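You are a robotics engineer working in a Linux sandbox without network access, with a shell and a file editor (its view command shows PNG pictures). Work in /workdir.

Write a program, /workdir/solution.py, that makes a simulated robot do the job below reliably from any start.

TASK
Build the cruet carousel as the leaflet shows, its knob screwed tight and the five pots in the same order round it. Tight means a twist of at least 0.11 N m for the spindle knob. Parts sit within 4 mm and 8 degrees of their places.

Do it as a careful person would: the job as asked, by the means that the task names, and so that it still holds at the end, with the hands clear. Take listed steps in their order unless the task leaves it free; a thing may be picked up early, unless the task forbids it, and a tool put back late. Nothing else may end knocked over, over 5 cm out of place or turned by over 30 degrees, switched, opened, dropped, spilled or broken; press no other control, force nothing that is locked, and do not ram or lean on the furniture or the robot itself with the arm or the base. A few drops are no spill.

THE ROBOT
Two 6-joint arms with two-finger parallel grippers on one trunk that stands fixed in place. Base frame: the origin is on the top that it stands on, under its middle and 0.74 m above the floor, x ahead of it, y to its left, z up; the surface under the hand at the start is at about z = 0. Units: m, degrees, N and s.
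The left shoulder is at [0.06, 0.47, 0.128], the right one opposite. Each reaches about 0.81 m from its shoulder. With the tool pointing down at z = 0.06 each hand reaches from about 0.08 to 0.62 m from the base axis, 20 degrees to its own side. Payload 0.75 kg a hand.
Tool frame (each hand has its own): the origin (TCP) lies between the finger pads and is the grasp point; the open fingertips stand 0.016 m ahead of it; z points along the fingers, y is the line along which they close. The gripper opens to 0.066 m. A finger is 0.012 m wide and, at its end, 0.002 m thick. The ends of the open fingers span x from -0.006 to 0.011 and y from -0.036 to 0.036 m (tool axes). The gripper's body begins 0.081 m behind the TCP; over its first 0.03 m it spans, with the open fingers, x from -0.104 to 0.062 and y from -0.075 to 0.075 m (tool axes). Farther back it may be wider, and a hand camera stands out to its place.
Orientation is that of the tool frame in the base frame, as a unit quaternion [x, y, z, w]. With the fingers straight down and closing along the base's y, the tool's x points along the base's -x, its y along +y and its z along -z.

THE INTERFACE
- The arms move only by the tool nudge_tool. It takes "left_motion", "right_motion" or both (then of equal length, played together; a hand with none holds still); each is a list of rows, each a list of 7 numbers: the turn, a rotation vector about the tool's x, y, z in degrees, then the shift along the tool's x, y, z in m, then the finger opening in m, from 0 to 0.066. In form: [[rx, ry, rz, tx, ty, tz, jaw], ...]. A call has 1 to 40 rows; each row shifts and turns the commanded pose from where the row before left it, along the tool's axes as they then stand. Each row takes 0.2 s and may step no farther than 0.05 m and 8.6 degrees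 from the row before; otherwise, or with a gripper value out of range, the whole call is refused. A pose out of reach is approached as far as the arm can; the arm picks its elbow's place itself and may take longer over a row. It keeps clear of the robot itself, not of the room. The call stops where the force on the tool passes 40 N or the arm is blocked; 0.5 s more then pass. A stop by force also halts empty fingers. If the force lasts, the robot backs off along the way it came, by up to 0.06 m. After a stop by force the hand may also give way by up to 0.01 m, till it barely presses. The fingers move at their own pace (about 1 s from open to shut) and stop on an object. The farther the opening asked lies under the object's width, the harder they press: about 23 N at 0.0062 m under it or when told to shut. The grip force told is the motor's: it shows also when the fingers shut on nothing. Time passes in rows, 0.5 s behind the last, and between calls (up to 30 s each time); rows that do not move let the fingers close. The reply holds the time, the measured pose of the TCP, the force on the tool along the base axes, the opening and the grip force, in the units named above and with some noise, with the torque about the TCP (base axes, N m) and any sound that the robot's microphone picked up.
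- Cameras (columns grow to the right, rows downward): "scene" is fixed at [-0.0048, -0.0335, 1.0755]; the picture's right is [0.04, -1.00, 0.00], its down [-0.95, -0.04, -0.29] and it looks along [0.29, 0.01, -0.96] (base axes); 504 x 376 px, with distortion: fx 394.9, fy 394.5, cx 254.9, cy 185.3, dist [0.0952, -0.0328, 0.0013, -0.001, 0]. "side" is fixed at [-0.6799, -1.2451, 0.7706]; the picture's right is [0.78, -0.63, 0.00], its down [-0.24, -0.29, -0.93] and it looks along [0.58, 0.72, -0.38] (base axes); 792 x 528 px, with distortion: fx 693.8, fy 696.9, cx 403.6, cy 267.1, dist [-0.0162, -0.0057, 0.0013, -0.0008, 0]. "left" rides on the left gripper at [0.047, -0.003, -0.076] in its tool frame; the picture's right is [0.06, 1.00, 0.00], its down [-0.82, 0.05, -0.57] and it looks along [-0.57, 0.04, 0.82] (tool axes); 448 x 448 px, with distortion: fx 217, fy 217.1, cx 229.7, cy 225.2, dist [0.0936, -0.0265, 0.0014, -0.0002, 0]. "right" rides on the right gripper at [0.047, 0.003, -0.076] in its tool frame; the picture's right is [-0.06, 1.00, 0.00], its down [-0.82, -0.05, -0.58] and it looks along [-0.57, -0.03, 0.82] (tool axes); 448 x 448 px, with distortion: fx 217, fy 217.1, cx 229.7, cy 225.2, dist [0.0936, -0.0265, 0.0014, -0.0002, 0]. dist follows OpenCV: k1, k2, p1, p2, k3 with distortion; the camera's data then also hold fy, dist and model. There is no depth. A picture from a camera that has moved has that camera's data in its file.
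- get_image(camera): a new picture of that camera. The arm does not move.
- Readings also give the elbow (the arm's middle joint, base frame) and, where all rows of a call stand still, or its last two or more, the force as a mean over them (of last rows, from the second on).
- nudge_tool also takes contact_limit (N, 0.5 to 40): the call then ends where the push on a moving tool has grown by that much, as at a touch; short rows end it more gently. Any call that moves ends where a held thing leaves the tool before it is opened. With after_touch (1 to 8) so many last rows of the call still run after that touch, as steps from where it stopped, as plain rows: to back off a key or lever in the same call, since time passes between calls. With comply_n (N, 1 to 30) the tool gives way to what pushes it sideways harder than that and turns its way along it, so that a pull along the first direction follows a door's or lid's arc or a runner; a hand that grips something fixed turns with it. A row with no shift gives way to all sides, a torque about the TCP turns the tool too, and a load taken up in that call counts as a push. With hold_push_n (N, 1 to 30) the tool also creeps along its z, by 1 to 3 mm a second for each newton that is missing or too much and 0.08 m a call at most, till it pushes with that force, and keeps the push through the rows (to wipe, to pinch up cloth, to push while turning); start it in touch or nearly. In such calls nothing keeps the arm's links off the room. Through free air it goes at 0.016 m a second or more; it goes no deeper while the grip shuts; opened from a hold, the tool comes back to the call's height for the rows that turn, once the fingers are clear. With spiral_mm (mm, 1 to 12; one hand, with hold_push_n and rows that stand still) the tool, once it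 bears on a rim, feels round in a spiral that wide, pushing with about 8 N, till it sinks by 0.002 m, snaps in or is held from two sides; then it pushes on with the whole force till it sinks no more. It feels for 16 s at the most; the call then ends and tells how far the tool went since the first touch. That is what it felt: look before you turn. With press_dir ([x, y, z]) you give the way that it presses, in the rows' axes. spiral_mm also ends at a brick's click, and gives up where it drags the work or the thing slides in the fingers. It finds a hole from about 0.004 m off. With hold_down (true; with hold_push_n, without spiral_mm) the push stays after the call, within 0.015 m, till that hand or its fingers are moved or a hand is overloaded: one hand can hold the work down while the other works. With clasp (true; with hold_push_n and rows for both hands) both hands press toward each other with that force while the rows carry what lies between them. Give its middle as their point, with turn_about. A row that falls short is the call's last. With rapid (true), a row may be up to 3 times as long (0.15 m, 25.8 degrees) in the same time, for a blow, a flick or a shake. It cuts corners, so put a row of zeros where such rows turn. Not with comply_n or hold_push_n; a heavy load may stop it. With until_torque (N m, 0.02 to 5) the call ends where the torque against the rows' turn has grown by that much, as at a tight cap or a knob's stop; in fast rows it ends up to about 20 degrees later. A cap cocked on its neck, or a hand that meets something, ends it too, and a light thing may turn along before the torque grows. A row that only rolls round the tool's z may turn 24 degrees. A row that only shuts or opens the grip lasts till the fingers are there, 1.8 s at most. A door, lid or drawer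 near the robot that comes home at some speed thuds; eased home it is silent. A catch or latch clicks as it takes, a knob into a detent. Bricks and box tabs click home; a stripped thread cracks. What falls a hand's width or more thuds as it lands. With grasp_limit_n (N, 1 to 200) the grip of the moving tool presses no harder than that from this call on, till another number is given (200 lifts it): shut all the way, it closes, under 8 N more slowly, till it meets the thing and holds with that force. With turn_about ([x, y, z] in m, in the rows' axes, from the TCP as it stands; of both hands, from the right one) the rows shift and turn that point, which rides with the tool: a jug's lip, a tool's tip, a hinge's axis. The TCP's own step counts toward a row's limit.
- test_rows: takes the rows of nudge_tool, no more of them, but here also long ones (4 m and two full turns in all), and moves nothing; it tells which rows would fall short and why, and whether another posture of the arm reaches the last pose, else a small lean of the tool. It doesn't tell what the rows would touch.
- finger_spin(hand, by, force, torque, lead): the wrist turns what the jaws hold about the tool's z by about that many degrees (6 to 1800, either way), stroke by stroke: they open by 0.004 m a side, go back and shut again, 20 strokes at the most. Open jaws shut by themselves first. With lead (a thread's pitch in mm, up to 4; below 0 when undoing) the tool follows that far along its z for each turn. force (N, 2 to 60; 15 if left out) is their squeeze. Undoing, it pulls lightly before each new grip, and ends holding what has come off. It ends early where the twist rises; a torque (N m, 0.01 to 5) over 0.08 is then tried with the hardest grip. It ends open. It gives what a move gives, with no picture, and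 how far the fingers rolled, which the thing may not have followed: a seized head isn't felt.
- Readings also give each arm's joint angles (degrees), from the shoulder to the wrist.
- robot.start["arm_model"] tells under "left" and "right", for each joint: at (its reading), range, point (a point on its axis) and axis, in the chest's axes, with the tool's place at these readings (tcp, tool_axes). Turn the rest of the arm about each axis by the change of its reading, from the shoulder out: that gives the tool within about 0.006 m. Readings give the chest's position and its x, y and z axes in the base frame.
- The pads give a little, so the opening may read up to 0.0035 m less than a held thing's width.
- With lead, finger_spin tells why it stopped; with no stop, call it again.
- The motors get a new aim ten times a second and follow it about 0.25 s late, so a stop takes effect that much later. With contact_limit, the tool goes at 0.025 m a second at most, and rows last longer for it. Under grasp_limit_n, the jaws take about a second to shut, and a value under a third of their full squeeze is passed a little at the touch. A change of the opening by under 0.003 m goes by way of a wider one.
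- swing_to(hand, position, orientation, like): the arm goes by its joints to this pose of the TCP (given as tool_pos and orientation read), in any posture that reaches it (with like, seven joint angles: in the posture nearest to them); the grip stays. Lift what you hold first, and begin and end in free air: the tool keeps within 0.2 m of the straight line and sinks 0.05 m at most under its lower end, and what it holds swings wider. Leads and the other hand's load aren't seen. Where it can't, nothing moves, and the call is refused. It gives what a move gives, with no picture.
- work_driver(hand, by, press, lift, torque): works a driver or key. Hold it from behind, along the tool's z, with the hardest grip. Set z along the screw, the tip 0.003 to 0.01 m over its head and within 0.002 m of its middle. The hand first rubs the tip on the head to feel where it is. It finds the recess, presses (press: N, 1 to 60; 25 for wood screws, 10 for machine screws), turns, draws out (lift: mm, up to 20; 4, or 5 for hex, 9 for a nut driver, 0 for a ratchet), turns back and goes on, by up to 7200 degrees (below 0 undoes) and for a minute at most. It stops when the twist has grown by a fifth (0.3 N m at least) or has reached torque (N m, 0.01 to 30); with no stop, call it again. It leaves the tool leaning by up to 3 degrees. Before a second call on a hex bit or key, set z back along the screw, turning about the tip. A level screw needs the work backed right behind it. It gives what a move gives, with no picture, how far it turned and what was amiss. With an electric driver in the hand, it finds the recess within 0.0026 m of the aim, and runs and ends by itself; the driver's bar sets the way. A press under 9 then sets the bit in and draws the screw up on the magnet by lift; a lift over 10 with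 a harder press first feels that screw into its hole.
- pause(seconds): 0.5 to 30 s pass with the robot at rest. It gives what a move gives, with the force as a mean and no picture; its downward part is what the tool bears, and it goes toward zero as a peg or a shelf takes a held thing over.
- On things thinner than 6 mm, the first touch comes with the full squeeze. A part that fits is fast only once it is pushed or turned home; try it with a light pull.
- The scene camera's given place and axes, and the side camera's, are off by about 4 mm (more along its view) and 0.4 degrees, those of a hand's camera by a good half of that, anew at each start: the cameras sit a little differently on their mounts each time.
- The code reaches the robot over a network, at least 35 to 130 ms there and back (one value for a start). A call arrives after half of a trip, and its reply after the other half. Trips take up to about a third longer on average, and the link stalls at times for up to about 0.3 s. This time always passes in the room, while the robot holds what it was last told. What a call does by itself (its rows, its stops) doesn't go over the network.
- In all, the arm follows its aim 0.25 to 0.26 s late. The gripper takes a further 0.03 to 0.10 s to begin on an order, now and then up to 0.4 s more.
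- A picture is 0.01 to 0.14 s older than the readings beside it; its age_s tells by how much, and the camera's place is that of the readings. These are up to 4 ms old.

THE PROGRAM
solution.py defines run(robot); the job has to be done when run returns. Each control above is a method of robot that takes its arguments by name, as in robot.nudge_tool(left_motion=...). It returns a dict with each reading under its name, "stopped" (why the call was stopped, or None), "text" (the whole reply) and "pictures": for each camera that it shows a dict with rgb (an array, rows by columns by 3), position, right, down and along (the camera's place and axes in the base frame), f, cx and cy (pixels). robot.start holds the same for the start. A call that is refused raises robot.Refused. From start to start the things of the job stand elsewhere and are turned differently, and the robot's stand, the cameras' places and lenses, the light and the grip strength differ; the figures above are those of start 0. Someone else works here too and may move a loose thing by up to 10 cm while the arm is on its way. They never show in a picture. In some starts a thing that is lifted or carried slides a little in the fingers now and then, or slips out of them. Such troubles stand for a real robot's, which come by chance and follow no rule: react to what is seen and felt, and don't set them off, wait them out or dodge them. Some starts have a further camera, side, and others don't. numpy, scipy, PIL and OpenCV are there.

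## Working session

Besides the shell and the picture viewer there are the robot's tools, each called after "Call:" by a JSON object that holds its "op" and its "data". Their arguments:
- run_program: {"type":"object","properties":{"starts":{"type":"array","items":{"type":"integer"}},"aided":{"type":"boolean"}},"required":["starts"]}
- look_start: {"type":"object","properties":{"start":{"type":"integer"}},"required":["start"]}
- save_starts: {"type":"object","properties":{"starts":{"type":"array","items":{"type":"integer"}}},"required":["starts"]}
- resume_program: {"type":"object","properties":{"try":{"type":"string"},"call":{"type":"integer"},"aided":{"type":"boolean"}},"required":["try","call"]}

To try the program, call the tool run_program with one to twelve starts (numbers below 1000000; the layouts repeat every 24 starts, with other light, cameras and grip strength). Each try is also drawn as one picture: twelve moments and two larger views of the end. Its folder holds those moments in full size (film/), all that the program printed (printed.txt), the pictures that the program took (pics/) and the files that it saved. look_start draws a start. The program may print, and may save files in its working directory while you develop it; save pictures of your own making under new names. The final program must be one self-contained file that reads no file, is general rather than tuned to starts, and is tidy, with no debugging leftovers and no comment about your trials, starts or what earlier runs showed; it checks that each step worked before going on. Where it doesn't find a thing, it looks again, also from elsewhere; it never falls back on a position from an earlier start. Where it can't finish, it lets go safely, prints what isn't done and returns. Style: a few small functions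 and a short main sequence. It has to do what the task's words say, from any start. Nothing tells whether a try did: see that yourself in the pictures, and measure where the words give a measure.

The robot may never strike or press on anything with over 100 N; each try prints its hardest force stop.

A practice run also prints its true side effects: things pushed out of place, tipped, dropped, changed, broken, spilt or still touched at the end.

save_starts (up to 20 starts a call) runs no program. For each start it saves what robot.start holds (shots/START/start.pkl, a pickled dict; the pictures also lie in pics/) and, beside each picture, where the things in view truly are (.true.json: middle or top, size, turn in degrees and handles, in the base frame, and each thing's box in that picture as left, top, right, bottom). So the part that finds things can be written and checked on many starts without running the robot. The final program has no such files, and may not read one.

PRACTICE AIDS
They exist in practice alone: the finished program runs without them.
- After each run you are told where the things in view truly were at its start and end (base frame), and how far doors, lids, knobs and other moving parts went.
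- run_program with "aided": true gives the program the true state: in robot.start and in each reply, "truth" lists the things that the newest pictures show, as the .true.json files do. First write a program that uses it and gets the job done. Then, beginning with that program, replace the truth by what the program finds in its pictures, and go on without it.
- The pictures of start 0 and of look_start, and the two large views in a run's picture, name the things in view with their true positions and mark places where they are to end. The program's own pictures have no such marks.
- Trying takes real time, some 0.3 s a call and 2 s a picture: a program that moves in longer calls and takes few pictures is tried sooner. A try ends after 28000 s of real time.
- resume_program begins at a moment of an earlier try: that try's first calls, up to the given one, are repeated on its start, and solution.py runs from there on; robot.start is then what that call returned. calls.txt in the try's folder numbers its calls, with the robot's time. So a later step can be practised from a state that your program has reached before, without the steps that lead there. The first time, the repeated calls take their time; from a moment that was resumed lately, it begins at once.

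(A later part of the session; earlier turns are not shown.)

```bash
cd /workdir && cat src/f_find.py
```

```text
# ---------------------------------------------------------------- finding the big things from above

CELL = 3 * MM
TABLE = np.stack(np.meshgrid(np.arange(-0.12, 0.78, CELL), np.arange(-0.6, 0.68, CELL), 0.0, indexing='ij'), -1)[:, :, 0]
TABLE_SIZE = np.array([0.85, 1.2])
TRAYS = 'roller tray', 'platter tray'


def frame(length, width, z=0, count=6):
    """Points round a rectangle."""
    corners = np.array([(1, 1, 0), (-1, 1, 0), (-1, -1, 0), (1, -1, 0)]) * (length / 2, width / 2, 0) + (0, 0, z)
    return np.linspace(corners, np.roll(corners, -1, 0), count, endpoint=False).reshape(-1, 3) * MM


def sheet(margin):
    """Points round the leaflet's face."""
    return apply(rot(Y, -62 * DEG) @ shift(151 * MM), frame(297 + 2 * margin, 420 + 2 * margin))


TRAY_RIM = Layer([np.vstack([lathe((12, 0), (12, 12), count=16, x=x, y=y) for x in (-153, 153) for y in (-128, 128)])],
                 'brass', step=6)
CRADLE_POSTS = Layer([apply(shift(x * MM, y * MM) @ rot(Z, np.pi / 2), piece) for x, y in CRADLES for piece in fork(0, 5, 16, 26)],
                     'light', -1)
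CRADLE_TOPS = np.c_[CRADLES, np.full(len(CRADLES), 16)] * MM


def anywhere(view, cue, inside, outside, turns=(0,), away_from=(), by=0.24):
    """The pose on the table at which the cue is highest on the inside points against the outside points."""
    places = TABLE[40:-30:5, 30:-30:5].reshape(-1, 3)
    for pose in away_from:
        places = places[norm(places - pose[:3, 3], axis=1) > by]
    cue = cv2.GaussianBlur(cue, (0, 0), 1.5)
    return max((best_of(view, shift(*places.T) @ rot(Z, turn * DEG), cue, inside, outside) for turn in turns),
               key=lambda pair: pair[1])[0]


def fit_flat(view, layers, guess, reaches):
    return fit(view, layers, guess, [1e-4, 1e-4, 5 * DEG, 0.02, 0.02, 1e-4], reaches)


def find_leaflet(view):
    table = np.median(sample(view.cues['light'], view.pixels(TABLE[60:-60:9, 60:-60:9])))
    poses = [anywhere(view, cue, sheet(-12), sheet(18), range(-30, 31, 6))
             for cue in (np.clip(view.cues['light'] - table, -0.05, 0.25), view.cues['blue'])]
    return max((fit_flat(view, [Layer([sheet(0)], 'blue', step=4)], pose, (8, 5, 3)) for pose in poses),
               key=lambda found: found.support).pose


def find_edge(view, axis, least):
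    """Where along the axis the light table ends before a darker wall; the least value if that does not show."""
    line = np.linspace((0, -0.45, 0), (0, 0.55, 0), 80) if axis == X else np.linspace((0.15, 0, 0), (0.7, 0, 0), 80)
    outward = np.eye(3)[axis]
    poses = shift(*np.outer(outward, least + np.arange(-0.03, 0.15, CELL)))
    pose, score = best_of(view, poses, view.cues['light'], line - 5 * MM * outward, line + 5 * MM * outward)
    return pose[axis, 3] if score > 0.1 else least


def find_trays(view):
    """The poses of the tray with the cradles and of the other one."""
    poses = []
    for _ in TRAYS:
        pose = anywhere(view, view.cues['brass'], frame(300, 250, 5), frame(360, 310), range(-90, 90, 9), poses)
        poses.append(fit_flat(view, [TRAY_RIM], pose, (10, 6, 3)).pose)
    ways = np.array([pose @ rot(Z, turn) for pose in poses for turn in around(2)])
    dark = -cv2.erode(view.cues['light'], np.ones((5, 5)))
    pose, _ = best_of(view, ways, dark, CRADLE_TOPS, np.vstack([CRADLE_TOPS + (side, 0, 0) for side in (-0.03, 0.03)]))
    return pose, max(poses, key=lambda other: apart(other, pose))


def find_disc(view, kind, height):
    """The pose of the base or the platter, anywhere at that height; None if it does not show."""
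    cue, radius, top = ('teal', 100, 17.6) if kind == 'base' else ('wood', 110, 6)
    inside, outside = lathe((radius - 9, top), (radius / 2, top), count=16), lathe((radius + 13, 0))
    tried = []
    for _ in range(6):
        tried.append(anywhere(view, view.cues[cue], inside + height * UP, outside + height * UP, away_from=tried, by=0.04))
        found = FITTERS[kind](view, shift(z=height) @ tried[-1], half=0.016)
        if found.good:
            return level(found.pose, height)
    return None


# ---------------------------------------------------------------- finding the small parts with a hand's camera

@dataclass
class Paint:
    """How a part stands out: by a sum of log red, green and blue beyond a least value, on a band round its axis (mm)."""
    weights: tuple
    least: float
    contrast: float
    radius: float
    height: float
    sure: float = 0.5               # the score from which its outline is believed
    blue: tuple = (-0.35, 0.4)      # the range of its log blue over green
    tries: int = 2                  # how many spots in a picture are tested for it


PAINTS = {
    'vinegar': Paint((0, 1, -1), 0.65, 0.1, 18, 58, blue=(-9, -0.35)),
    'soy': Paint((-0.3, 0, 1.3), -9, 0.22, 18, 58, sure=0.45),
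    'salt': Paint((-1, 0, 1), 0.22, 0.06, 21.3, 52, blue=(0.18, 9)),
    'pepper': Paint((-0.7, 1, -0.3), 0.08, 0.012, 21.3, 52, blue=(-0.4, 0.18)),
    'chilli': Paint((1, -1.5, 0.5), 0.3, 0.1, 21, 45, sure=0.55),
    'lid': Paint((1, -1.5, 0.5), 0.3, 0.1, 17, 10, sure=0.55),
    'knob': Paint((-0.4, -0.6, 0), 0.1, 0.12, 14, 27, sure=0.62, tries=8),
    'roller': Paint((-0.3, 0, 1.3), -9, 0.16, 12, 0, sure=0.33, tries=6),
}


def floor_at(world, points):
    """The height of whatever a loose part would rest on there."""
    height = np.zeros(points.shape[:-1])
    for thing in world.all(*TRAYS, 'base', 'platter'):
        pose, size = thing.solids[0]
        top = pose[Z, 3] + size[3] - (6 * MM if thing.kind == 'platter' else 0)
        inside = distance((pose, size), points * (1, 1, 0) + pose[Z, 3] * UP) < 0
        height = np.where(inside, np.maximum(height, top), height)
    return height


def on_table(world, points, margin):
    return np.all(np.abs(points[..., :2] - world.corner + TABLE_SIZE / 2) < TABLE_SIZE / 2 - margin, -1)


def tint(view, floor):
    """The picture's log colours less those of the bare table."""
    inner = np.s_[40:-50:5, 50:-50:5]
    bare = view.pixels(TABLE[inner][floor[inner] == 0])
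    u, v = bare[view.shows(bare)].astype(int).T
    colours = view.cues['any']
    return colours - np.median(colours[v, u] if len(u) > 20 else colours[view.free > 0], 0)


def spots(world, view, paint, cue, floor):
    """The places on the table at which the cue stands out most as a spot of the paint's size."""
    lift = max(paint.height - 8, 16) * MM * UP
    points = TABLE + floor[..., None] * UP + lift
    near = (np.abs(TABLE - view.pose[:3, 3]).max(-1) < 0.45) & on_table(world, TABLE, 0.01)
    pixels = np.full(floor.shape + (2,), -1, np.float32)
    pixels[near] = view.pixels(points[near])
    shown = cv2.remap(view.free, pixels, None, cv2.INTER_NEAREST) & (norm(points - view.pose[:3, 3], axis=-1) < 0.45)
    cue = cv2.dilate(np.where(shown, cv2.remap(cue, pixels, None, cv2.INTER_LINEAR), -9), np.ones((3, 3))) * shown
    share, total = (cv2.GaussianBlur(np.float32(a), (0, 0), 0.5 * paint.radius * MM / CELL) for a in (shown, cue))
    mean = np.where(share > 0.4, total / np.maximum(share, 0.4), -9)
    i, j = np.nonzero(shown & (share > 0.6))
    steps = np.round(lathe((1.8 * paint.radius + 4, 0), count=8)[:, :2] / CELL).astype(int)
    ring = np.sort([mean[(i + di) % mean.shape[0], (j + dj) % mean.shape[1]] for di, dj in steps], 0)
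    contrast = np.zeros_like(mean)
    contrast[i, j] = (mean[i, j] - ring[-2]) * (ring[-4] > -9)
    peaks = (contrast > paint.contrast) & (contrast == cv2.dilate(contrast, np.ones((11, 11))))
    return list((points[peaks] - lift)[np.argsort(-contrast[peaks])[:paint.tries]])


def stands_out(view, paint, colours, cue, pose, by):
    """Whether the upper, near side of the part's band has the right hue and so much more of the cue than the floor round it."""
    toward = pose[:3, :3].T @ ((view.pose - pose)[:3, 3] + 0.3 * UP)
    side = pose @ rot(Z, np.arctan2(toward[Y], toward[X]) + np.linspace(-0.7, 0.7, 9))
    band = view.pixels(apply(side, np.array([[paint.radius, 0, paint.height]]) * MM)[:, 0])
    ring = view.pixels(apply(pose, paint.height * MM * UP[None]) + lathe((1.8 * paint.radius + 4, 0), count=20))
    ring = ring[view.shows(ring)]
    return (len(ring) > 3 and paint.blue[0] < np.median(sample(colours[..., 2] - colours[..., 1], band)) < paint.blue[1]
            and np.median(sample(cue, band)) - np.percentile(sample(cue, ring), 80) > by * paint.contrast)


def resting_poses(kind):
    """The ways in which a part rests over the origin, in groups, the usual one first."""
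    if kind == 'roller':
        return [shift(z=12 * MM) @ rot(Z, around(15) / 2) @ rot(Y, np.pi / 2),
                shift(z=12 * MM) @ rot(Z, around(24)) @ rot(Y, 46 * DEG)]
    if kind in POTS:
        length = SHAPES[kind].profile[-1, 1]
        return [np.eye(4)[None], shift(z=23 * MM) @ rot(Z, around(24)) @ rot(Y, np.pi / 2) @ shift(z=-length / 2)]
    return [np.eye(4)[None]]


def match(view, kind, place, reach, known=None):
    """The score and the pose of the part that best fits the picture near the place on the floor; a known pose is favoured."""
    shape, best = SHAPES[kind], (-1, None)
    groups = [(-0.04 * rank, shift(*place) @ poses) for rank, poses in enumerate(resting_poses(kind))]
    if kind == 'roller' and known is not None:
        groups.insert(0, (0.03, shift(*place + 12 * MM * UP - known[:3, 3]) @ known[None]))
    elif known is not None and known[Z, Z] < 0.99:
        groups.insert(0, (0.03, known[None]))
    for bonus, poses in groups:
        if best[0] < PAINTS[kind].sure + (0.3 if len(groups) > 2 else 0.05):
            _, pose = search(view, shape, poses, reach)
            pose = fit(view, [shape], pose, [0.3 * DEG, 0.3 * DEG, 10 * DEG, 0.01, 0.01, 1 * MM], (4, 2, 1.5)).pose
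            best = max(best, (agreement(view, shape, pose) + bonus, pose), key=lambda pair: pair[0])
    return best


def track_trays(world, view):
    for tray in world.all(*TRAYS):
        layers, pose = [TRAY_RIM], tray.pose
        if tray.kind == 'roller tray' and view.shows(view.pixels(apply(pose, CRADLE_TOPS))).sum() > 3:
            beside = np.vstack([CRADLE_TOPS + (side, 0, 0) for side in (-0.016, 0.016)])
            pose, _ = best_of(view, grid_about(pose, 0.015, 0.002), -view.cues['light'], CRADLE_TOPS, beside)
            layers.append(CRADLE_POSTS)
        if apart(pose, view.pose) < 0.3:
            found = fit(view, layers, tray.pose, [1e-4, 1e-4, 1 * DEG, 5 * MM, 5 * MM, 1e-4], (8 // len(layers), 3, 3), pose)
            if found.count > 40 and found.support > 0.5:
                tray.pose = found.pose


def footing(world, thing):
    """The place under a known part: on the floor, or higher for one that was put on a fork, the stud or the pot."""
    height = floor_at(world, thing.middle)
    if thing.kind == 'roller' and min(apart(seat.pose, thing.pose) for seat in fork_seats(world.one('base'))) < 0.012:
        height = max(height, thing.middle[Z] - 12 * MM)
    elif thing.kind in ('knob', 'lid') and thing.pose[Z, 3] > 0.08:
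        height = thing.pose[Z, 3]
    return np.r_[thing.middle[:2], height]


def candidates(world, view, kind, colours, floor):
    """Parts of that kind where some are known to lie or the colours suggest one, each with its score and the score needed."""
    paint, found = PAINTS[kind], []
    cue = np.maximum(colours @ np.float32(paint.weights), paint.least)

    def test(place, reach, need, known=None):
        score, pose = match(view, kind, place, reach, known)
        if score > need and stands_out(view, paint, colours, cue, pose, 0.4 if known is None or score < paint.sure + 0.05 else -2):
            found.append((score, need, Thing(kind, pose)))
            return True
        return False

    for thing in world.loose(kind):
        if view.share_of(thing) > 0.7:
            place = footing(world, thing)
            if not test(place, 0.014, paint.sure - 0.1, thing.pose) and norm(place - view.pose[:3, 3]) < 0.25:
                test(place, 0.04, paint.sure, thing.pose)
    for place in spots(world, view, paint, cue, floor) if kind == 'roller' or not found else []:
        if all(norm((place - thing.middle)[:2]) > 0.02 for _, _, thing in found):
            test(place, 0.012 if kind == 'roller' else 0.03, paint.sure)
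    return found


def overlap(a, b):
    radii = [SOLIDS[thing.kind][0][1][2] for thing in (a, b)]
    return norm((a.middle - b.middle)[:2]) < 0.7 * sum(radii)


def hide_fixtures(world, view):
    """Masks what would be taken for a small part."""
    leaflet, base, platter = (world.one(kind) for kind in ('leaflet', 'base', 'platter'))
    view.hide(apply(leaflet.pose, np.vstack([sheet(5), sheet(5) * (1.4, 1, 0)])))
    view.hide_solids(world.stand, 3)
    view.hide_solids(world.one('roller tray').solids[len(TRAY):] + platter.solids[platter.fitted:])
    if platter.fitted:
        rings = np.vstack([lathe((26.5, 11), x=x, y=y) for x, y in RING_PLACES])
        view.hide_balls(apply(platter.pose, rings), np.zeros(len(rings)))
    else:
        view.hide_solids(base.solids[1:2])
        for seat, side in product(fork_seats(base), (-10, 10)):
            if all(apart(seat.pose, roller.pose) > 0.025 for roller in world.loose('roller')):
                view.hide(apply(seat.pose, prism(-7.5, 14, *product((-7.3, 7.3), (side - 2.7, side + 2.7)))), 1)


def scan(world, view):
    """Brings the loose parts up to date from a hand's view, the big ones first. Gives those that it shows."""
    view.hide_solids([solid for thing in world.all(*PAINTS) if thing.fitted for solid in thing.solids])
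    track_trays(world, view)
    hide_fixtures(world, view)
    floor = floor_at(world, TABLE)
    colours, seen = tint(view, floor), []
    for group in (POTS + ('lid',), ('roller', 'knob')):
        kinds = [kind for kind in group if world.wanted(kind)]
        found = [entry for kind in kinds for entry in candidates(world, view, kind, colours, floor)]
        for _, need, new in sorted(found, key=lambda entry: entry[1] - entry[0]):
            others = seen + [thing for thing in world.all(new.kind) if thing.fitted]
            if agreement(view, SHAPES[new.kind], new.pose) > need and not any(overlap(new, other) for other in others):
                seen.append(world.record(new))
                view.hide_solids(new.solids)
        for thing in world.loose(*kinds):
            if thing not in seen and (any(overlap(thing, other) for other in seen) or view.disproves(thing)):
                world.things.remove(thing)
        view.hide_solids([solid for thing in world.loose(*kinds) for solid in thing.solids])
    return seen
```

```bash
cd /workdir && cat src/g_look.py
```

```text
# ---------------------------------------------------------------- looking

class Lost(Failed):
    """The base or the platter is not where it was."""

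    def __init__(self, thing):
        super().__init__(f'the {thing.kind} is not where it was')
        self.thing = thing


def scene_view(world):
    """Parks the arms and takes the scene camera's picture."""
    for arm in world.arms:
        park(world, arm)
    picture = world.robot.get_image(camera='scene')['pictures']['scene']
    view = View(picture, camera_pose(picture))
    view.hide_solids(world.stand)
    for arm in world.arms:
        centres, radii = robot_balls(arm.shoulder, arm.q, WIDE)
        view.hide_balls(centres, radii + 0.012)
    return view


def look_at(world, arm, place, range_, near=None, slant=None):
    park(world, world.other(arm))
    arm.jaw = WIDE
    travel(world, arm, viewpoint(world, arm, place, range_, arm.q if near is None else near, slant))
    return look(arm)


def find_holder(world, kind, height):
    """The pose of the base or the platter, by the scene camera or else by a hand's camera from high up."""
    for arm in [None, None] + world.arms:
        view = look_at(world, arm, (0.3, arm.shoulder[Y] / 5, 0), 0.42) if arm else scene_view(world)
        view.hide(apply(world.one('leaflet').pose, sheet(3)))
        pose = find_disc(view, kind, height)
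        if pose is not None:
            return pose
    raise Failed(f'the {kind} was not found')


def survey(world):
    """Draws the hands in and finds the big things."""
    for arm in world.arms:
        travel(world, arm, np.r_[arm.q[0], PARKED[1:]])
    view = scene_view(world)
    world.things = [Thing('leaflet', find_leaflet(view))]
    view.hide(apply(world.one('leaflet').pose, sheet(3)))
    world.corner = np.array([find_edge(view, axis, world.corner[axis]) for axis in (X, Y)])
    world.things += [Thing(kind, find_holder(world, kind, height)) for kind, height in (('base', 0), ('platter', 5 * MM))]
    view.hide_solids(world.one('platter').solids)
    world.things += map(Thing, TRAYS, find_trays(view))
    note('survey', world.corner, [(t.kind, t.pose[:2, 3] / MM, round(heading(t.pose) / DEG)) for t in world.things])


def sight_base(world, arm, near, range_):
    """Looks at the base from near the given posture and refines the arm's errors; False if the view does not fit."""
    base = world.one('base')
    view = look_at(world, arm, base.pose[:3, 3] + 0.02 * UP, range_, near)
    rough = len(arm.sightings) < 2
    found = fit_base(view, base.pose, (4 if rough else 2) * DEG, (10 if rough else 5) * MM, 0.06 if rough else 0.02)
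    note('sight', arm.side, found.support, found.count, difference(found.pose, base.pose))
    if not found.good:
        return False
    spread = inv(found.information + np.eye(6)) + np.diag([0.15 * DEG] * 3 + [0.5 * MM] * 3) ** 2
    sighting = arm.read, camera_pose(view.picture), inv(view.pose) @ found.pose, np.linalg.cholesky(inv(spread)).T
    return calibrate(arm, base, arm.sightings + [sighting])


def learn_errors(world, arm):
    """Views of the base from several sides tell what the arm's readings are off by, if it stands still meanwhile."""
    base, way = world.one('base'), np.sign(arm.shoulder[Y])
    views = (60, 0, 0.28), (85, 100 * way, 0.22), (45, 20 * way, 0.2), (85, -100 * way, 0.22)
    for _ in range(4):
        arm.sightings, arm.errors, place = [], 0 * arm.errors, base.pose
        x, y, _ = place[:3, 3] - arm.shoulder
        good = sum(sight_base(world, arm, np.array([np.arctan2(y, x) / DEG, 25, 55, 0, wrist, roll]) * DEG, range_)
                   for wrist, roll, range_ in views)
        base.pose = find_holder(world, 'base', 0)
        if good >= 3 and apart(base.pose, place) < 4 * MM:
            return
    raise Failed(f"the {arm.side} hand's camera does not find the base")


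def refit(world, view, holder):
    """Fits the base or the platter near where it was; if that works, it is moved there with all that is fitted to it."""
    view = view.copy()
    view.hide_solids([solid for thing in world.all(*POTS, 'knob') for solid in thing.solids if thing.fitted], 3)
    found = FITTERS[holder.kind](view, holder.pose, 1 * DEG, 3 * MM, 0.016)
    note('refit', holder.kind, found.support, found.count, difference(found.pose, holder.pose))
    if found.good:
        world.slide(holder, level(found.pose, holder.pose[Z, 3]))
    return found


def track(world, view, holder):
    if not refit(world, view, holder).good:
        raise Lost(holder)


def refind(world, holder):
    """Finds the base or the platter after it was lost; what is fitted to it tells how it is turned."""
    pose = find_holder(world, holder.kind, holder.pose[Z, 3])
    if apart(pose, holder.pose) > 0.012:
        world.slide(holder, shift(*(pose - holder.pose)[:2, 3]) @ holder.pose)
    view = look_at(world, world.nearest_arm(holder.middle), holder.middle, 0.28)
    track(world, view, holder)
    parts = [thing for thing in world.all(*POTS, 'roller') if thing.fitted and thing.seat.holder is holder]
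    turns = holder.pose @ rot(Z, around(6 if holder.kind == 'base' else 5))
    scores = [sum(search(view, SHAPES[part.kind], pose @ part.seat.local[None], 3 * MM)[0] for part in parts) for pose in turns]
    world.move(holder, turns[np.argmax(scores)])


def confirm(world, view, thing):
    """Brings the thing and all round it up to date from a close view."""
    for holder in world.holders:
        rim = view.pixels(apply(holder.pose, lathe((100, 10))))
        if holder is thing:
            track(world, view, holder)
        elif view.shows(rim).mean() > 0.6 and norm(holder.middle - view.pose[:3, 3]) < 0.3:
            if refit(world, view, holder).support < 0.3:
                raise Lost(holder)
    if thing not in scan(world, view) + world.holders:
        world.things = [other for other in world.things if other is not thing]
        raise Failed(f'the {thing.kind} is not where it was')


def unseen_places(world):
    """A grid of the places where a small part may lie."""
    places = TABLE[on_table(world, TABLE, 0.06)][world.chance.integers(100)::101]
    places[:, Z] = floor_at(world, places)
    solids = world.stand + world.one('leaflet').solids
    return places[np.min([distance(solid, places) for solid in solids], 0) > 0.025]


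def sweep(world, kinds, range_):
    """Looks over the table, onward from where the hand is, till no part of these kinds is missing."""
    places, arm = unseen_places(world), max(world.arms, key=lambda arm: travel_between(arm.q, PARKED))
    last = arm.tool[:3, 3]
    while len(places) and world.missing(kinds):
        crowd = np.sum(norm(places - places[:, None], axis=2) < 0.15, 1)
        last = places[np.argmax(crowd - 30 * norm(places - last, axis=1) - 25 * (places[:, Y] * arm.shoulder[Y] < 0))]
        places, arm = places[norm(places - last, axis=1) > 0.06], world.nearest_arm(last)
        try:
            view = look_at(world, arm, last, range_)
        except Failed:
            continue
        covered = view.shows(view.pixels(places[:, None] + lathe((25, 0), (25, 50), count=5))).all(1)
        places = places[~covered | (norm(places - view.pose[:3, 3], axis=1) > range_ + 0.07)]
        seen = scan(world, view)
        note('sweep', arm.side, last, len(places), [t.kind for t in seen], 'missing', world.missing(kinds))


def search_for(world, kind):
    """Looks for parts of that kind: closely at those that may have been taken for another kind, then everywhere."""
    for thing in world.loose(*PAINTS):
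        if world.missing([kind]) and len(world.loose(thing.kind)) > world.wanted(thing.kind):
            scan(world, look_at(world, world.nearest_arm(thing.middle), thing.middle, 0.19))
    for range_ in (0.32, 0.25):
        if not world.loose(kind):
            sweep(world, [kind], range_)
    if not world.loose(kind):
        raise Failed(f'no loose {kind} was found')


def fit_held(view, arm):
    """The pose of the held part, which may have slid or swung between the fingers."""
    tool, pose, axes = arm.tool, arm.tool @ arm.in_hand, arm.tool[:3, :3]
    if arm.held.kind == 'platter':
        found = fit(view, PLATTER, pose, [4 * DEG] * 3 + [3 * MM] * 3, (12, 8, 6, 4, 3, 2, 2))
        note('held platter', found.support, found.count, difference(found.pose, pose))
        return found.pose if found.good else pose
    shape, best = SHAPES[arm.held.kind], (0.25, pose)
    unlikely = 0.03 if arm.held.kind in POTS else 0.012     # for each degree; a pot hangs from its grip and seldom swings
    for swing in (0, 6, -6, 12, -12, 20, -20):
        prior = tool @ rot(Y, swing * DEG) @ arm.in_hand
        _, start = search(view, shape, prior[None], 0.01, axes.T[[X, Z]])
        found = fit(view, [shape], prior, np.r_[[1.5 * DEG] * 3, 3 * MM, 1 * MM, 4 * MM], (4, 3, 2, 1.5), start, axes).pose
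        best = max(best, (agreement(view, shape, found) - unlikely * abs(swing), found), key=lambda pair: pair[0])
    note('held', arm.held.kind, best[0], difference(inv(tool) @ best[1], arm.in_hand))
    return best[1]


def fit_near(view, shape, starts, reach, tilt):
    """The score and the pose of the shape, begun from the best of the poses."""
    _, start = search(view, shape, starts, reach)
    pose = fit(view, [shape], start, [tilt, tilt, 10 * DEG, 6 * MM, 6 * MM, 1 * MM], (4, 2, 1.5)).pose
    return agreement(view, shape, pose), pose


def fit_seated(view, thing, askew=False):
    """The score and the pose of a part that lies in or near its seat; with askew, of a pot with one edge on its ring."""
    shape, seat = copy(SHAPES[thing.kind]), thing.seat.pose
    if thing.kind == 'roller':
        starts = shift(*seat[:3, 3]) @ rot(Z, np.array([0, -15, 15, -30, 30]) * DEG) @ shift(*-seat[:3, 3]) @ seat
        return fit_near(view, shape, starts, 0.01, 3 * DEG)
    if thing.kind not in POTS:
        return fit_near(view, shape, seat[None], 0.01, 3 * DEG)
    shape.rims = shape.rims[1:]         # the ring hides the foot
    if askew:
        return fit_near(view, shape, seat @ rot(Z, around(12)) @ shift(-6 * MM, 0, 5 * MM) @ rot(Y, 13 * DEG), 0.006, 1.5 * DEG)
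    return fit_near(view, shape, seat[None], 0.012, 0.7 * DEG)


def check_hold(world, arm, holder):
    """Looks at the held part and at the thing that is to take it."""
    view = look(arm)
    arm.in_hand = inv(arm.tool) @ fit_held(view, arm)
    if holder and arm.held.kind != 'platter':
        view.hide(apply(arm.tool, arm.load), 5)
        track(world, view, world.holders[0])
        if holder.kind == 'chilli':
            score, pose = fit_seated(view, holder)
            note('chilli', score, difference(pose, holder.pose))
            if score > 0.3:
                holder.pose = shift(*(pose @ shift(z=0.046))[:2, 3], holder.pose[Z, 3])


def sits(view, thing, closely):
    """Whether the part shows in its seat; notes the pose that it shows in."""
    (score, pose), seat = fit_seated(view, thing), thing.seat.pose
    if closely and thing.kind in POTS:
        rival, askew = fit_seated(view, thing, askew=True)
        note('askew', score, rival, difference(askew, seat))
        score, pose = (rival, askew) if rival > score + 0.05 else (score, pose)
    tilt, thing.pose = norm(turn_between(pose[:3, Z], seat[:3, Z])), pose
    note('seated', thing.kind, score, difference(pose, seat), tilt / DEG)
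    within, tilted = (4 * MM, 12 * DEG) if thing.kind == 'roller' else (5 * MM, 5.5 * DEG)
    return score > PAINTS[thing.kind].sure - 0.12 and apart(pose, seat) < within and tilt < tilted


def check_seat(world, arm, thing):
    """Looks closely at a fitted part; if it does not sit in its place, it counts as loose again."""
    view = look_at(world, arm, thing.seat.pose[:3, 3] + 0.02 * UP * (thing.kind != 'roller'),
                   0.27 if thing.kind == 'platter' else 0.2, slant=28 * DEG if thing.kind in POTS else None)
    track(world, view, world.holders[0])
    if thing.kind != 'platter' and not sits(view, thing, closely=True):
        thing.seat = None
    if world.wanted('roller'):
        scan(world, view)
    if not thing.fitted:
        raise Failed(f'the {thing.kind} does not sit in its place')


def check_seats(world, arm, kinds):
    """Looks at all fitted parts of these kinds at once, and again at each that seems out of place."""
    things = [thing for thing in world.all(*kinds) if thing.fitted]
    view = look_at(world, arm, np.mean([thing.seat.pose[:3, 3] for thing in things], 0) + 0.01 * UP, 0.27)
    track(world, view, world.holders[0])
    for thing in [thing for thing in things if not sits(view, thing, closely=False)]:
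        check_seat(world, arm, thing)
```

```bash
cd /workdir && cat src/h_job.py src/x_log.py; cat nv.sh
```

```text
# ---------------------------------------------------------------- handling

NEAR = 0.025
THREAD = 2160 * DEG     # the knob's turn from the top of the stud to its seat
PITCH = 1 * MM
STROKE = 145 * DEG      # the wrist turns so far to either side
TIGHT = 0.16            # N m; well over the 0.11 asked for, since the reading is rough


def reach_for(arm, goal):
    """Brings the open hand from above to the pose of a grip."""
    near = tool_at(arm.shoulder, joints_for(arm.shoulder, goal @ shift(z=-NEAR), stretch=True))
    arm.follow(arm.line(near))
    arm.trim(near, 2.5 * MM)
    arm.follow(arm.line(goal), touching=True, contact_limit=20)
    note('pick error', difference(arm.tool, goal))


def pick(world, choice):
    arm, grip, thing = choice.arm, choice.grip, choice.thing
    arm.jaw = grip.opening
    travel(world, arm, joints_for(arm.shoulder, choice.pick @ shift(z=-BACK_OFF), stretch=True))
    confirm(world, look(arm), thing)
    picks = turned_poses(thing.kind, thing.pose) @ grip.pose
    changes = difference(picks, choice.pick)
    best = np.argmin(norm(changes[:, :3], axis=1))
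    note('pick change', changes[best])
    if norm(changes[best, :3]) > 15 * DEG or norm(changes[best, 3:]) > 0.009:
        raise Failed(f'the {thing.kind} has been moved')
    reach_for(arm, picks[best])
    if (arm.tool - picks[best])[Z, 3] > 3.5 * MM:       # the fingertips may stand on the table
        arm.follow(arm.line(shift(z=1 * MM) @ arm.tool), touching=True)
    arm.set_jaw(0)
    note('width', arm.width)
    if not -4 * MM < arm.width - grip.width < 2.5 * MM:
        let_go(arm, grip.opening)
        raise Failed(f'the grip on the {thing.kind} did not take')
    in_hand = inv(arm.tool) @ thing.pose
    arm.carry(thing, shift(y=-in_hand[Y, 3]) @ in_hand)


def let_go(arm, opening):
    """Opens the fingers and draws the hand back along them."""
    if arm.held:
        arm.held.pose = arm.tool @ arm.in_hand
    arm.set_jaw(opening)
    arm.carry(None)
    arm.follow(arm.line(arm.tool @ shift(z=-BACK_OFF), 0.02))


def lookout(world, arm, goal):
    """A posture above the goal; if there is room, to one side, so that the held part does not hide its seat."""
    aside = np.array([0] if arm.held.kind == 'platter' else [0.035, 0.018, 0])
    poses = shift(*-np.outer(goal[:2, X], aside), hover_height(arm.held.kind) + 0.016) @ goal
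    q = joints_for(arm.shoulder, poses, stretch=True)
    room = world.gaps(arm, q, arm.width, arm.load) - norm(tool_at(arm.shoulder, q) - poses, axis=(1, 2))
    return q[np.argmax(np.minimum(room, 0.008) + aside / 100)]


def bring_over(world, arm, seats):
    """Lifts the held part, brings it over one of the seats and looks at both. Gives the tool's pose for the seat."""
    thing, goal = arm.held, None
    lift = arm.line(shift(z=0.03) @ arm.tool)
    for _ in range(4):
        planned, grip = goal, Grip(inv(arm.in_hand), arm.width + 2 * MM, WIDE, 0, (0, 3, 6, 9))
        cost, seat, goal = best_put(world, arm, thing, grip, seats, planned)
        if not np.isfinite(cost):
            raise Failed(f'the {thing.kind} does not go to its place as it is held')
        if planned is not None and np.all(np.abs(difference(goal, planned)) < [0.2] * 3 + [0.012] * 3):
            hover = shift(z=hover_height(thing.kind)) @ goal
            arm.follow(arm.line(hover, 0.008))
            note('before trim', difference(arm.tool, hover))
            arm.trim(goal, 1 * MM)
            note('hover error', difference(arm.tool, hover))
            return goal
        travel(world, arm, lookout(world, arm, goal), lift)
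        lift, seats = lift[:0], [seat]
        check_hold(world, arm, seat.holder)
    raise Failed(f'the {thing.kind} or its place keeps moving')


def set_down(world, arm, goal):
    """Lowers the held part; gives by how much it stays too high."""
    arm.follow(arm.line(shift(z=-1 * MM) @ goal, 0.008), touching=True)
    note('put error', difference(arm.tool, goal))
    if (arm.tool - goal)[Z, 3] > 3 * MM:
        arm.follow(arm.line(shift(z=-3 * MM) @ goal, 0.004), touching=True)
        note('put again', difference(arm.tool, goal))
    return (arm.tool - goal)[Z, 3]


def put(world, arm, seats):
    """Takes the held part to one of the seats and lets it go; where it does not go down, it is aimed anew."""
    for allowed in (3 * MM, 3.5 * MM, 7 * MM):
        if set_down(world, arm, bring_over(world, arm, seats)) < allowed:
            return release(arm)
    raise Failed(f'the {arm.held.kind} does not go down into its place')


def slide_on(world, arm, seats):
    """Lowers the platter down the spindle; where it hangs, it feels for the bore."""
    goal = bring_over(world, arm, seats)
    arm.follow(arm.line(shift(z=0.044) @ goal, 0.005), touching=True)
    note('touch', difference(arm.tool, goal))
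    arm.press(5, spiral_mm=3)
    note('end', difference(arm.tool, goal))
    if (arm.tool - goal)[Z, 3] > 0.012:
        arm.follow(arm.line(shift(z=hover_height('platter')) @ goal, 0.008))
        raise Lost(world.one('base'))
    release(arm)


def set_on_stud(world, arm, seats):
    """Lowers the knob onto the stud; where it hangs, it feels for the bore."""
    if set_down(world, arm, bring_over(world, arm, seats)) > 2.5 * MM:
        arm.press(5, spiral_mm=3)
    release(arm)


def reach_knob(world, knob):
    """Brings an open hand round the knob on its stud. Gives that arm."""
    grip = grips_of('knob')[0]
    arm = min(world.arms, key=lambda arm: best_put(world, arm, knob, grip, [knob.seat])[0])
    goal, arm.jaw = best_put(world, arm, knob, grip, [knob.seat])[2], grip.opening
    park(world, world.other(arm))
    travel(world, arm, joints_for(arm.shoulder, goal @ shift(z=-BACK_OFF), stretch=True))
    view = look(arm)
    refit(world, view, knob.seat.holder)
    score, pose = fit_seated(view, knob)
    note('knob', score, difference(pose, knob.seat.pose))
    if score < 0.4 or apart(pose, knob.seat.pose) > 5 * MM:
        knob.troubles += 1
        if knob.troubles > 3 and world.screwed < STROKE:
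            knob.seat = None
        raise Lost(world.one('platter'))
    reach_for(arm, shift(*(pose - goal @ inv(grip.pose))[:2, 3]) @ goal)
    return arm


def regrip(arm, height):
    """Turns the open hand back and shuts it on the knob's head; lower down, the fingers would jam against the platter."""
    arm.relax()
    arm.roll(-STROKE - arm.q[5], 23 * DEG)
    for _ in range(3):
        if abs(height - arm.tool[Z, 3]) > 3.5 * MM:
            arm.follow(arm.line(shift(z=height - arm.tool[Z, 3]) @ arm.tool), touching=True)
            arm.relax()
    arm.set_jaw(0)
    return arm.width > 0.023


def twist(arm):
    return -np.dot(arm.reply[arm.side + '_torque'], arm.tool[:3, Z])


def twist_tight(arm, idle):
    """Turns on slowly while the knob resists; True once the twist is high enough."""
    twists = []
    while arm.q[5] < STROKE + 15 * DEG and (len(twists) < 4 or 0.03 < np.mean(twists[-4:]) < TIGHT):
        arm.roll(2.5 * DEG, 3 * DEG)
        twists.append(twist(arm) - idle)
    note('twist', idle, list(np.round(twists, 2).tolist()))
    return len(twists) >= 4 and np.mean(twists[-4:]) >= TIGHT


def tighten(world, knob):
    """Screws the knob down stroke by stroke. A high twist before the thread's end counts only if the next grip finds it too."""
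    arm, idle, resisted = reach_knob(world, knob), [0.04], False
    height = (STUD_HEIGHT + 23) * MM
    for _ in range(16):
        if not regrip(arm, height):
            break
        start, near_end = arm.q[5], world.screwed + 2 * STROKE > THREAD - 60 * DEG
        stopped = resisted or arm.roll(STROKE - start, 10 * DEG, until_torque=0.05 if near_end else 0.1)['stopped']
        note('stroke', arm.q[5] / DEG, twist(arm), arm.width, (arm.tool[:3, 3] - knob.pose[:3, 3]) / MM, world.screwed / DEG)
        if not stopped:
            idle.append(twist(arm))
        resisted, before = bool(stopped) and twist_tight(arm, np.median(idle)), resisted
        world.screwed += arm.q[5] - start
        world.tight = resisted and (before or world.screwed > 0.95 * THREAD)
        arm.set_jaw(0.046)
        if world.tight:
            knob.seat.local = shift(z=-THREAD / (2 * np.pi) * PITCH) @ knob.seat.local
            break
    let_go(arm, 0.046)
    knob.pose = knob.seat.pose
    if not world.tight:
        raise Lost(world.one('platter'))


def release(arm):
    let_go(arm, min(arm.width + 0.013, WIDE))


def free_hand(world, arm):
    """After trouble: sets aside what the hand still holds, or notes that it has fallen."""
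    thing = arm.held
    if thing:
        arm.set_jaw(0)
    if thing and arm.width < min(grip.width for grip in grips_of(thing.kind)) - 7 * MM:
        place = (arm.tool @ arm.in_hand)[:3, 3] * (1, 1, 0)
        arm.carry(None)
        thing.pose = shift(*place + floor_at(world, place) * UP) @ resting_poses(thing.kind)[0][0]
    elif thing:
        back = [Seat(None, thing.pose)] * int(apart(thing.pose, world.one('base').pose) > 0.14)
        put(world, arm, back if thing.kind == 'platter' else back + free_spots(world, thing))


# ---------------------------------------------------------------- the job

FITTING = {'platter': slide_on, 'knob': set_on_stud}
SETBACKS = 30           # so much trouble in all ends the work
PATIENCE = 2400         # and so do so many seconds


def seats_for(world, thing):
    """The free seats for a part; the farther from the arm that brings the rollers, the sooner a fork is taken."""
    kind, base, platter, shoulder = thing.kind, world.one('base'), world.one('platter'), shift(*SHOULDER['left'])
    if kind == 'roller':
        seats = [seat for seat in fork_seats(base)
                 if not any(other is not thing and apart(other.pose, seat.pose) < 0.03 for other in world.all('roller'))]
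        if not seats:
            raise Failed('no fork is free')
        farthest = max(apart(seat.pose, shoulder) for seat in seats)
        return [replace(seat, cost=40 * (farthest - apart(seat.pose, shoulder))) for seat in seats]
    if kind in POTS:
        return [Seat(platter, rot(Z, -around(5)[POTS.index(kind)]) @ first_ring(world).local)]
    holder, height = {'platter': (base, PLATTER_HEIGHT), 'knob': (platter, STUD_HEIGHT - PLATTER_HEIGHT),
                      'lid': (world.fitted('chilli'), LID_HEIGHT)}[kind]
    return [Seat(holder, shift(z=height * MM))]


def first_ring(world):
    """The vinegar's ring. The cruets come first, so they get the rings farthest from the arm that brings the pots."""
    rings = ring_seats(world.one('platter'))
    for k, kind in enumerate(POTS):
        if world.fitted(kind):
            return Seat(None, rot(Z, around(5)[k]) @ world.fitted(kind).seat.local)
    reach = np.array([apart(ring.pose, shift(*SHOULDER['left'])) for ring in rings])
    return rings[np.argmax(reach + np.roll(reach, -1))]


def next_part(world, kind):
    """The loose part of that kind to work on: one that lies on the base, else one that is surely there."""
    if not world.loose(kind):
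        search_for(world, kind)
    return min(world.loose(kind), key=lambda thing: (
        thing.troubles, apart(thing.pose, world.one('base').pose) > 0.1, -min(thing.sightings, 2), thing.pose[Y, 3]))


def advance(world, thing):
    """Makes one move toward fitting the part: to its seat, to a better place, or of what is in its way."""
    if thing.troubles:
        confirm(world, look_at(world, world.nearest_arm(thing.middle), thing.middle, 0.24), thing)
    rough = next_move(world, thing, seats_for(world, thing))
    if thing.kind == 'platter':
        check_seats(world, rough.arm, ['roller'])
    near = joints_for(rough.arm.shoulder, rough.pick)
    confirm(world, look_at(world, rough.arm, rough.thing.middle, 0.26 if thing.kind == 'platter' else 0.19, near), rough.thing)
    seats = seats_for(world, thing)
    choice = next_move(world, thing, seats)
    note('choice', choice.thing.kind, choice.arm.side, choice.cost, choice.grip.width, np.arccos(-choice.pick[Z, Z]) / DEG, choice.seat in seats)
    if (choice.arm, choice.thing) != (rough.arm, rough.thing):
        return
    pick(world, choice)
    if choice.seat not in seats:
        return put(world, choice.arm, [choice.seat])
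    FITTING.get(thing.kind, put)(world, choice.arm, [choice.seat])
    thing.seat, thing.pose = choice.seat, choice.seat.pose
    check_seat(world, choice.arm, thing)
    if not world.wanted(thing.kind):
        world.things = [other for other in world.things if other not in world.loose(thing.kind)]


STEPS = 'roller', 'platter', 'knob', 'vinegar', 'soy', 'pepper', 'salt', 'chilli', 'lid'


def steps_left(world):
    return [kind for kind in STEPS if world.wanted(kind) or kind == 'knob' and not world.tight]


def assemble(world):
    """Works on the first step that is not done, till a last look shows that all are."""
    setbacks, lost = 0, None
    while world.clock < PATIENCE:
        to_do, thing = steps_left(world), None
        checkpoint(world, '%d_%s' % (Spy.calls, (to_do + ['end'])[0]))
        try:
            for arm in world.arms:
                free_hand(world, arm)
            if lost:
                refind(world, lost)
                lost = None
            if not to_do:
                return check_seats(world, world.arms[0], POTS[:-1] + ('lid',))
            if world.wanted(to_do[0]):
                thing = next_part(world, to_do[0])
                advance(world, thing)
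            else:
                tighten(world, world.fitted('knob'))
        except Failed as trouble:
            note('TROUBLE', trouble)
            setbacks, lost = setbacks + 1, getattr(trouble, 'thing', lost)
            if thing:
                thing.troubles += 1
            if setbacks > SETBACKS:
                raise
    raise Failed('the work does not get on')


def stand_clear(world):
    """Lowers and lets go what is still held, and parks the hands."""
    for arm in world.arms:
        if arm.held:
            arm.press(3)
            release(arm)
        park(world, arm)


# ---- development only
import pickle, time, traceback
np.set_printoptions(precision=2, suppress=True, linewidth=200)
LOG = []
def note(*a):
    def f(x):
        if isinstance(x, np.ndarray) and x.shape == (6,): return str(x[:3] / DEG) + str(x[3:] / MM)
        return '%.4g' % x if isinstance(x, float) else str(x)
    print('#%d' % Spy.calls, *map(f, a), file=open('notes.txt', 'a'), flush=True)
class Spy:
    calls = 0
    def __init__(s, robot): s.robot, s.start, s.Refused, s.truth, s.world = robot, robot.start, robot.Refused, robot.start.get('truth'), None
    def __getattr__(s, name):
        def call(**kw):
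            if Spy.calls > 1000: raise RuntimeError('call cap')
            r = getattr(s.robot, name)(**kw); Spy.calls += 1
            if 'truth' in r: s.truth = r['truth']
            e = dict(n=Spy.calls, name=name, kw=kw, r=r)
            if s.world:
                e['arms'] = {a.side: dict(read=a.read, aim=a.aim, way=a.way, known=a.aim_known, errors=a.errors.copy(), width=a.width, held=a.held and a.held.kind, in_hand=a.in_hand) for a in s.world.arms}
                e['things'] = [(t.kind, t.pose.copy(), t.fitted) for t in s.world.things]
            with open('log.seq', 'ab') as f: pickle.dump(e, f)
            if r.get('stopped'): note('STOPPED', name, r['stopped'])
            return r
        return call
NAMES={'cruet stand base':'base','roller':'roller','cruet platter':'platter','soy cruet':'soy','vinegar cruet':'vinegar','salt shaker':'salt','pepper shaker':'pepper','chilli pot':'chilli','chilli pot lid':'lid','spindle knob':'knob','cruet carousel leaflet':'leaflet','roller tray':'roller tray','platter tray':'platter tray'}
def true_pose(t):
    k=NAMES[t['name']]; c=t['centre']; yaw=np.radians(t['yaw']); h=t['size'][2]
    if k=='roller': return shift(*c)@rot(2,yaw)@rot(1,np.pi/2)
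    if k=='leaflet': return shift(c[0],c[1],0)@rot(2,yaw+np.pi/2)@shift(-0.0965,0,0)
    if 'tray' in k or k=='platter': yaw+=np.pi/2
    if t['tilt']>60: return shift(*c)@rot(2,yaw)@rot(0,np.pi/2)@shift(z=-h/2)
    T=shift(*c)@rot(2,yaw)@shift(z=-h/2)
    if k in('soy','vinegar'): T=T@shift(x=-0.001)
    return T
ARM_STATE = ('errors', 'sightings', 'lag', 'lag_doubt', 'way', 'jaw', 'in_hand', 'read', 'width', 'aim', 'aim_known', 'turned_at', 'mount')
def checkpoint(world, name):
    note('checkpoint', name, 'cpu %.0f' % time.process_time())
    index = lambda t: None if t is None else world.things.index(t)
    pickle.dump(dict(n=Spy.calls, arms=[{k: getattr(a, k) for k in ARM_STATE} for a in world.arms], held=[index(a.held) for a in world.arms],
                     things=[(t.kind, t.pose, t.sightings, t.seat and (index(t.seat.holder), t.seat.local)) for t in world.things], chance=world.chance, corner=world.corner, screwed=world.screwed, tight=world.tight), open('ckpt_%s.pkl' % name, 'wb'))
def restored(robot, path):
    c = pickle.load(open(path, 'rb')); robot = robot and Spy(robot); Spy.calls = c['n']
    world = World.__new__(World); world.robot = robot; world.chance = c['chance']; world.corner = c['corner']; world.arms = []; world.screwed = c.get('screwed', 0.0); world.tight = c.get('tight', any(k == 'knob' and s for k, _, _, s in c['things']))
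    if robot: robot.world = world
    world.things = [Thing(k, p, None, n) for k, p, n, _ in c['things']]
    for t, (_, _, _, s) in zip(world.things, c['things']): t.seat = s and Seat(world.things[s[0]], s[1])
    for side, state, held in zip(SHOULDER, c['arms'], c['held']):
        a = Arm.__new__(Arm); a.robot, a.side = robot, side; vars(a).update(state); a.reply = robot and robot.start; a.held = None if held is None else world.things[held]; world.arms.append(a)
    return world
# nv.sh run start [from] : compact notes
grep -v -e checkpoint -e ' sight ' -e ' cal ' -e 'before trim' runs/$(printf %03d $1)_start$2/notes.txt | awk -v a=${3:-0} -v b=${4:-9999} '{n=substr($1,2)+0} n>=a&&n<=b' | sed -e 's/  */ /g; s/\[ /[/g; s/ \]/]/g; s/missing .*//' | cut -c1-170
```

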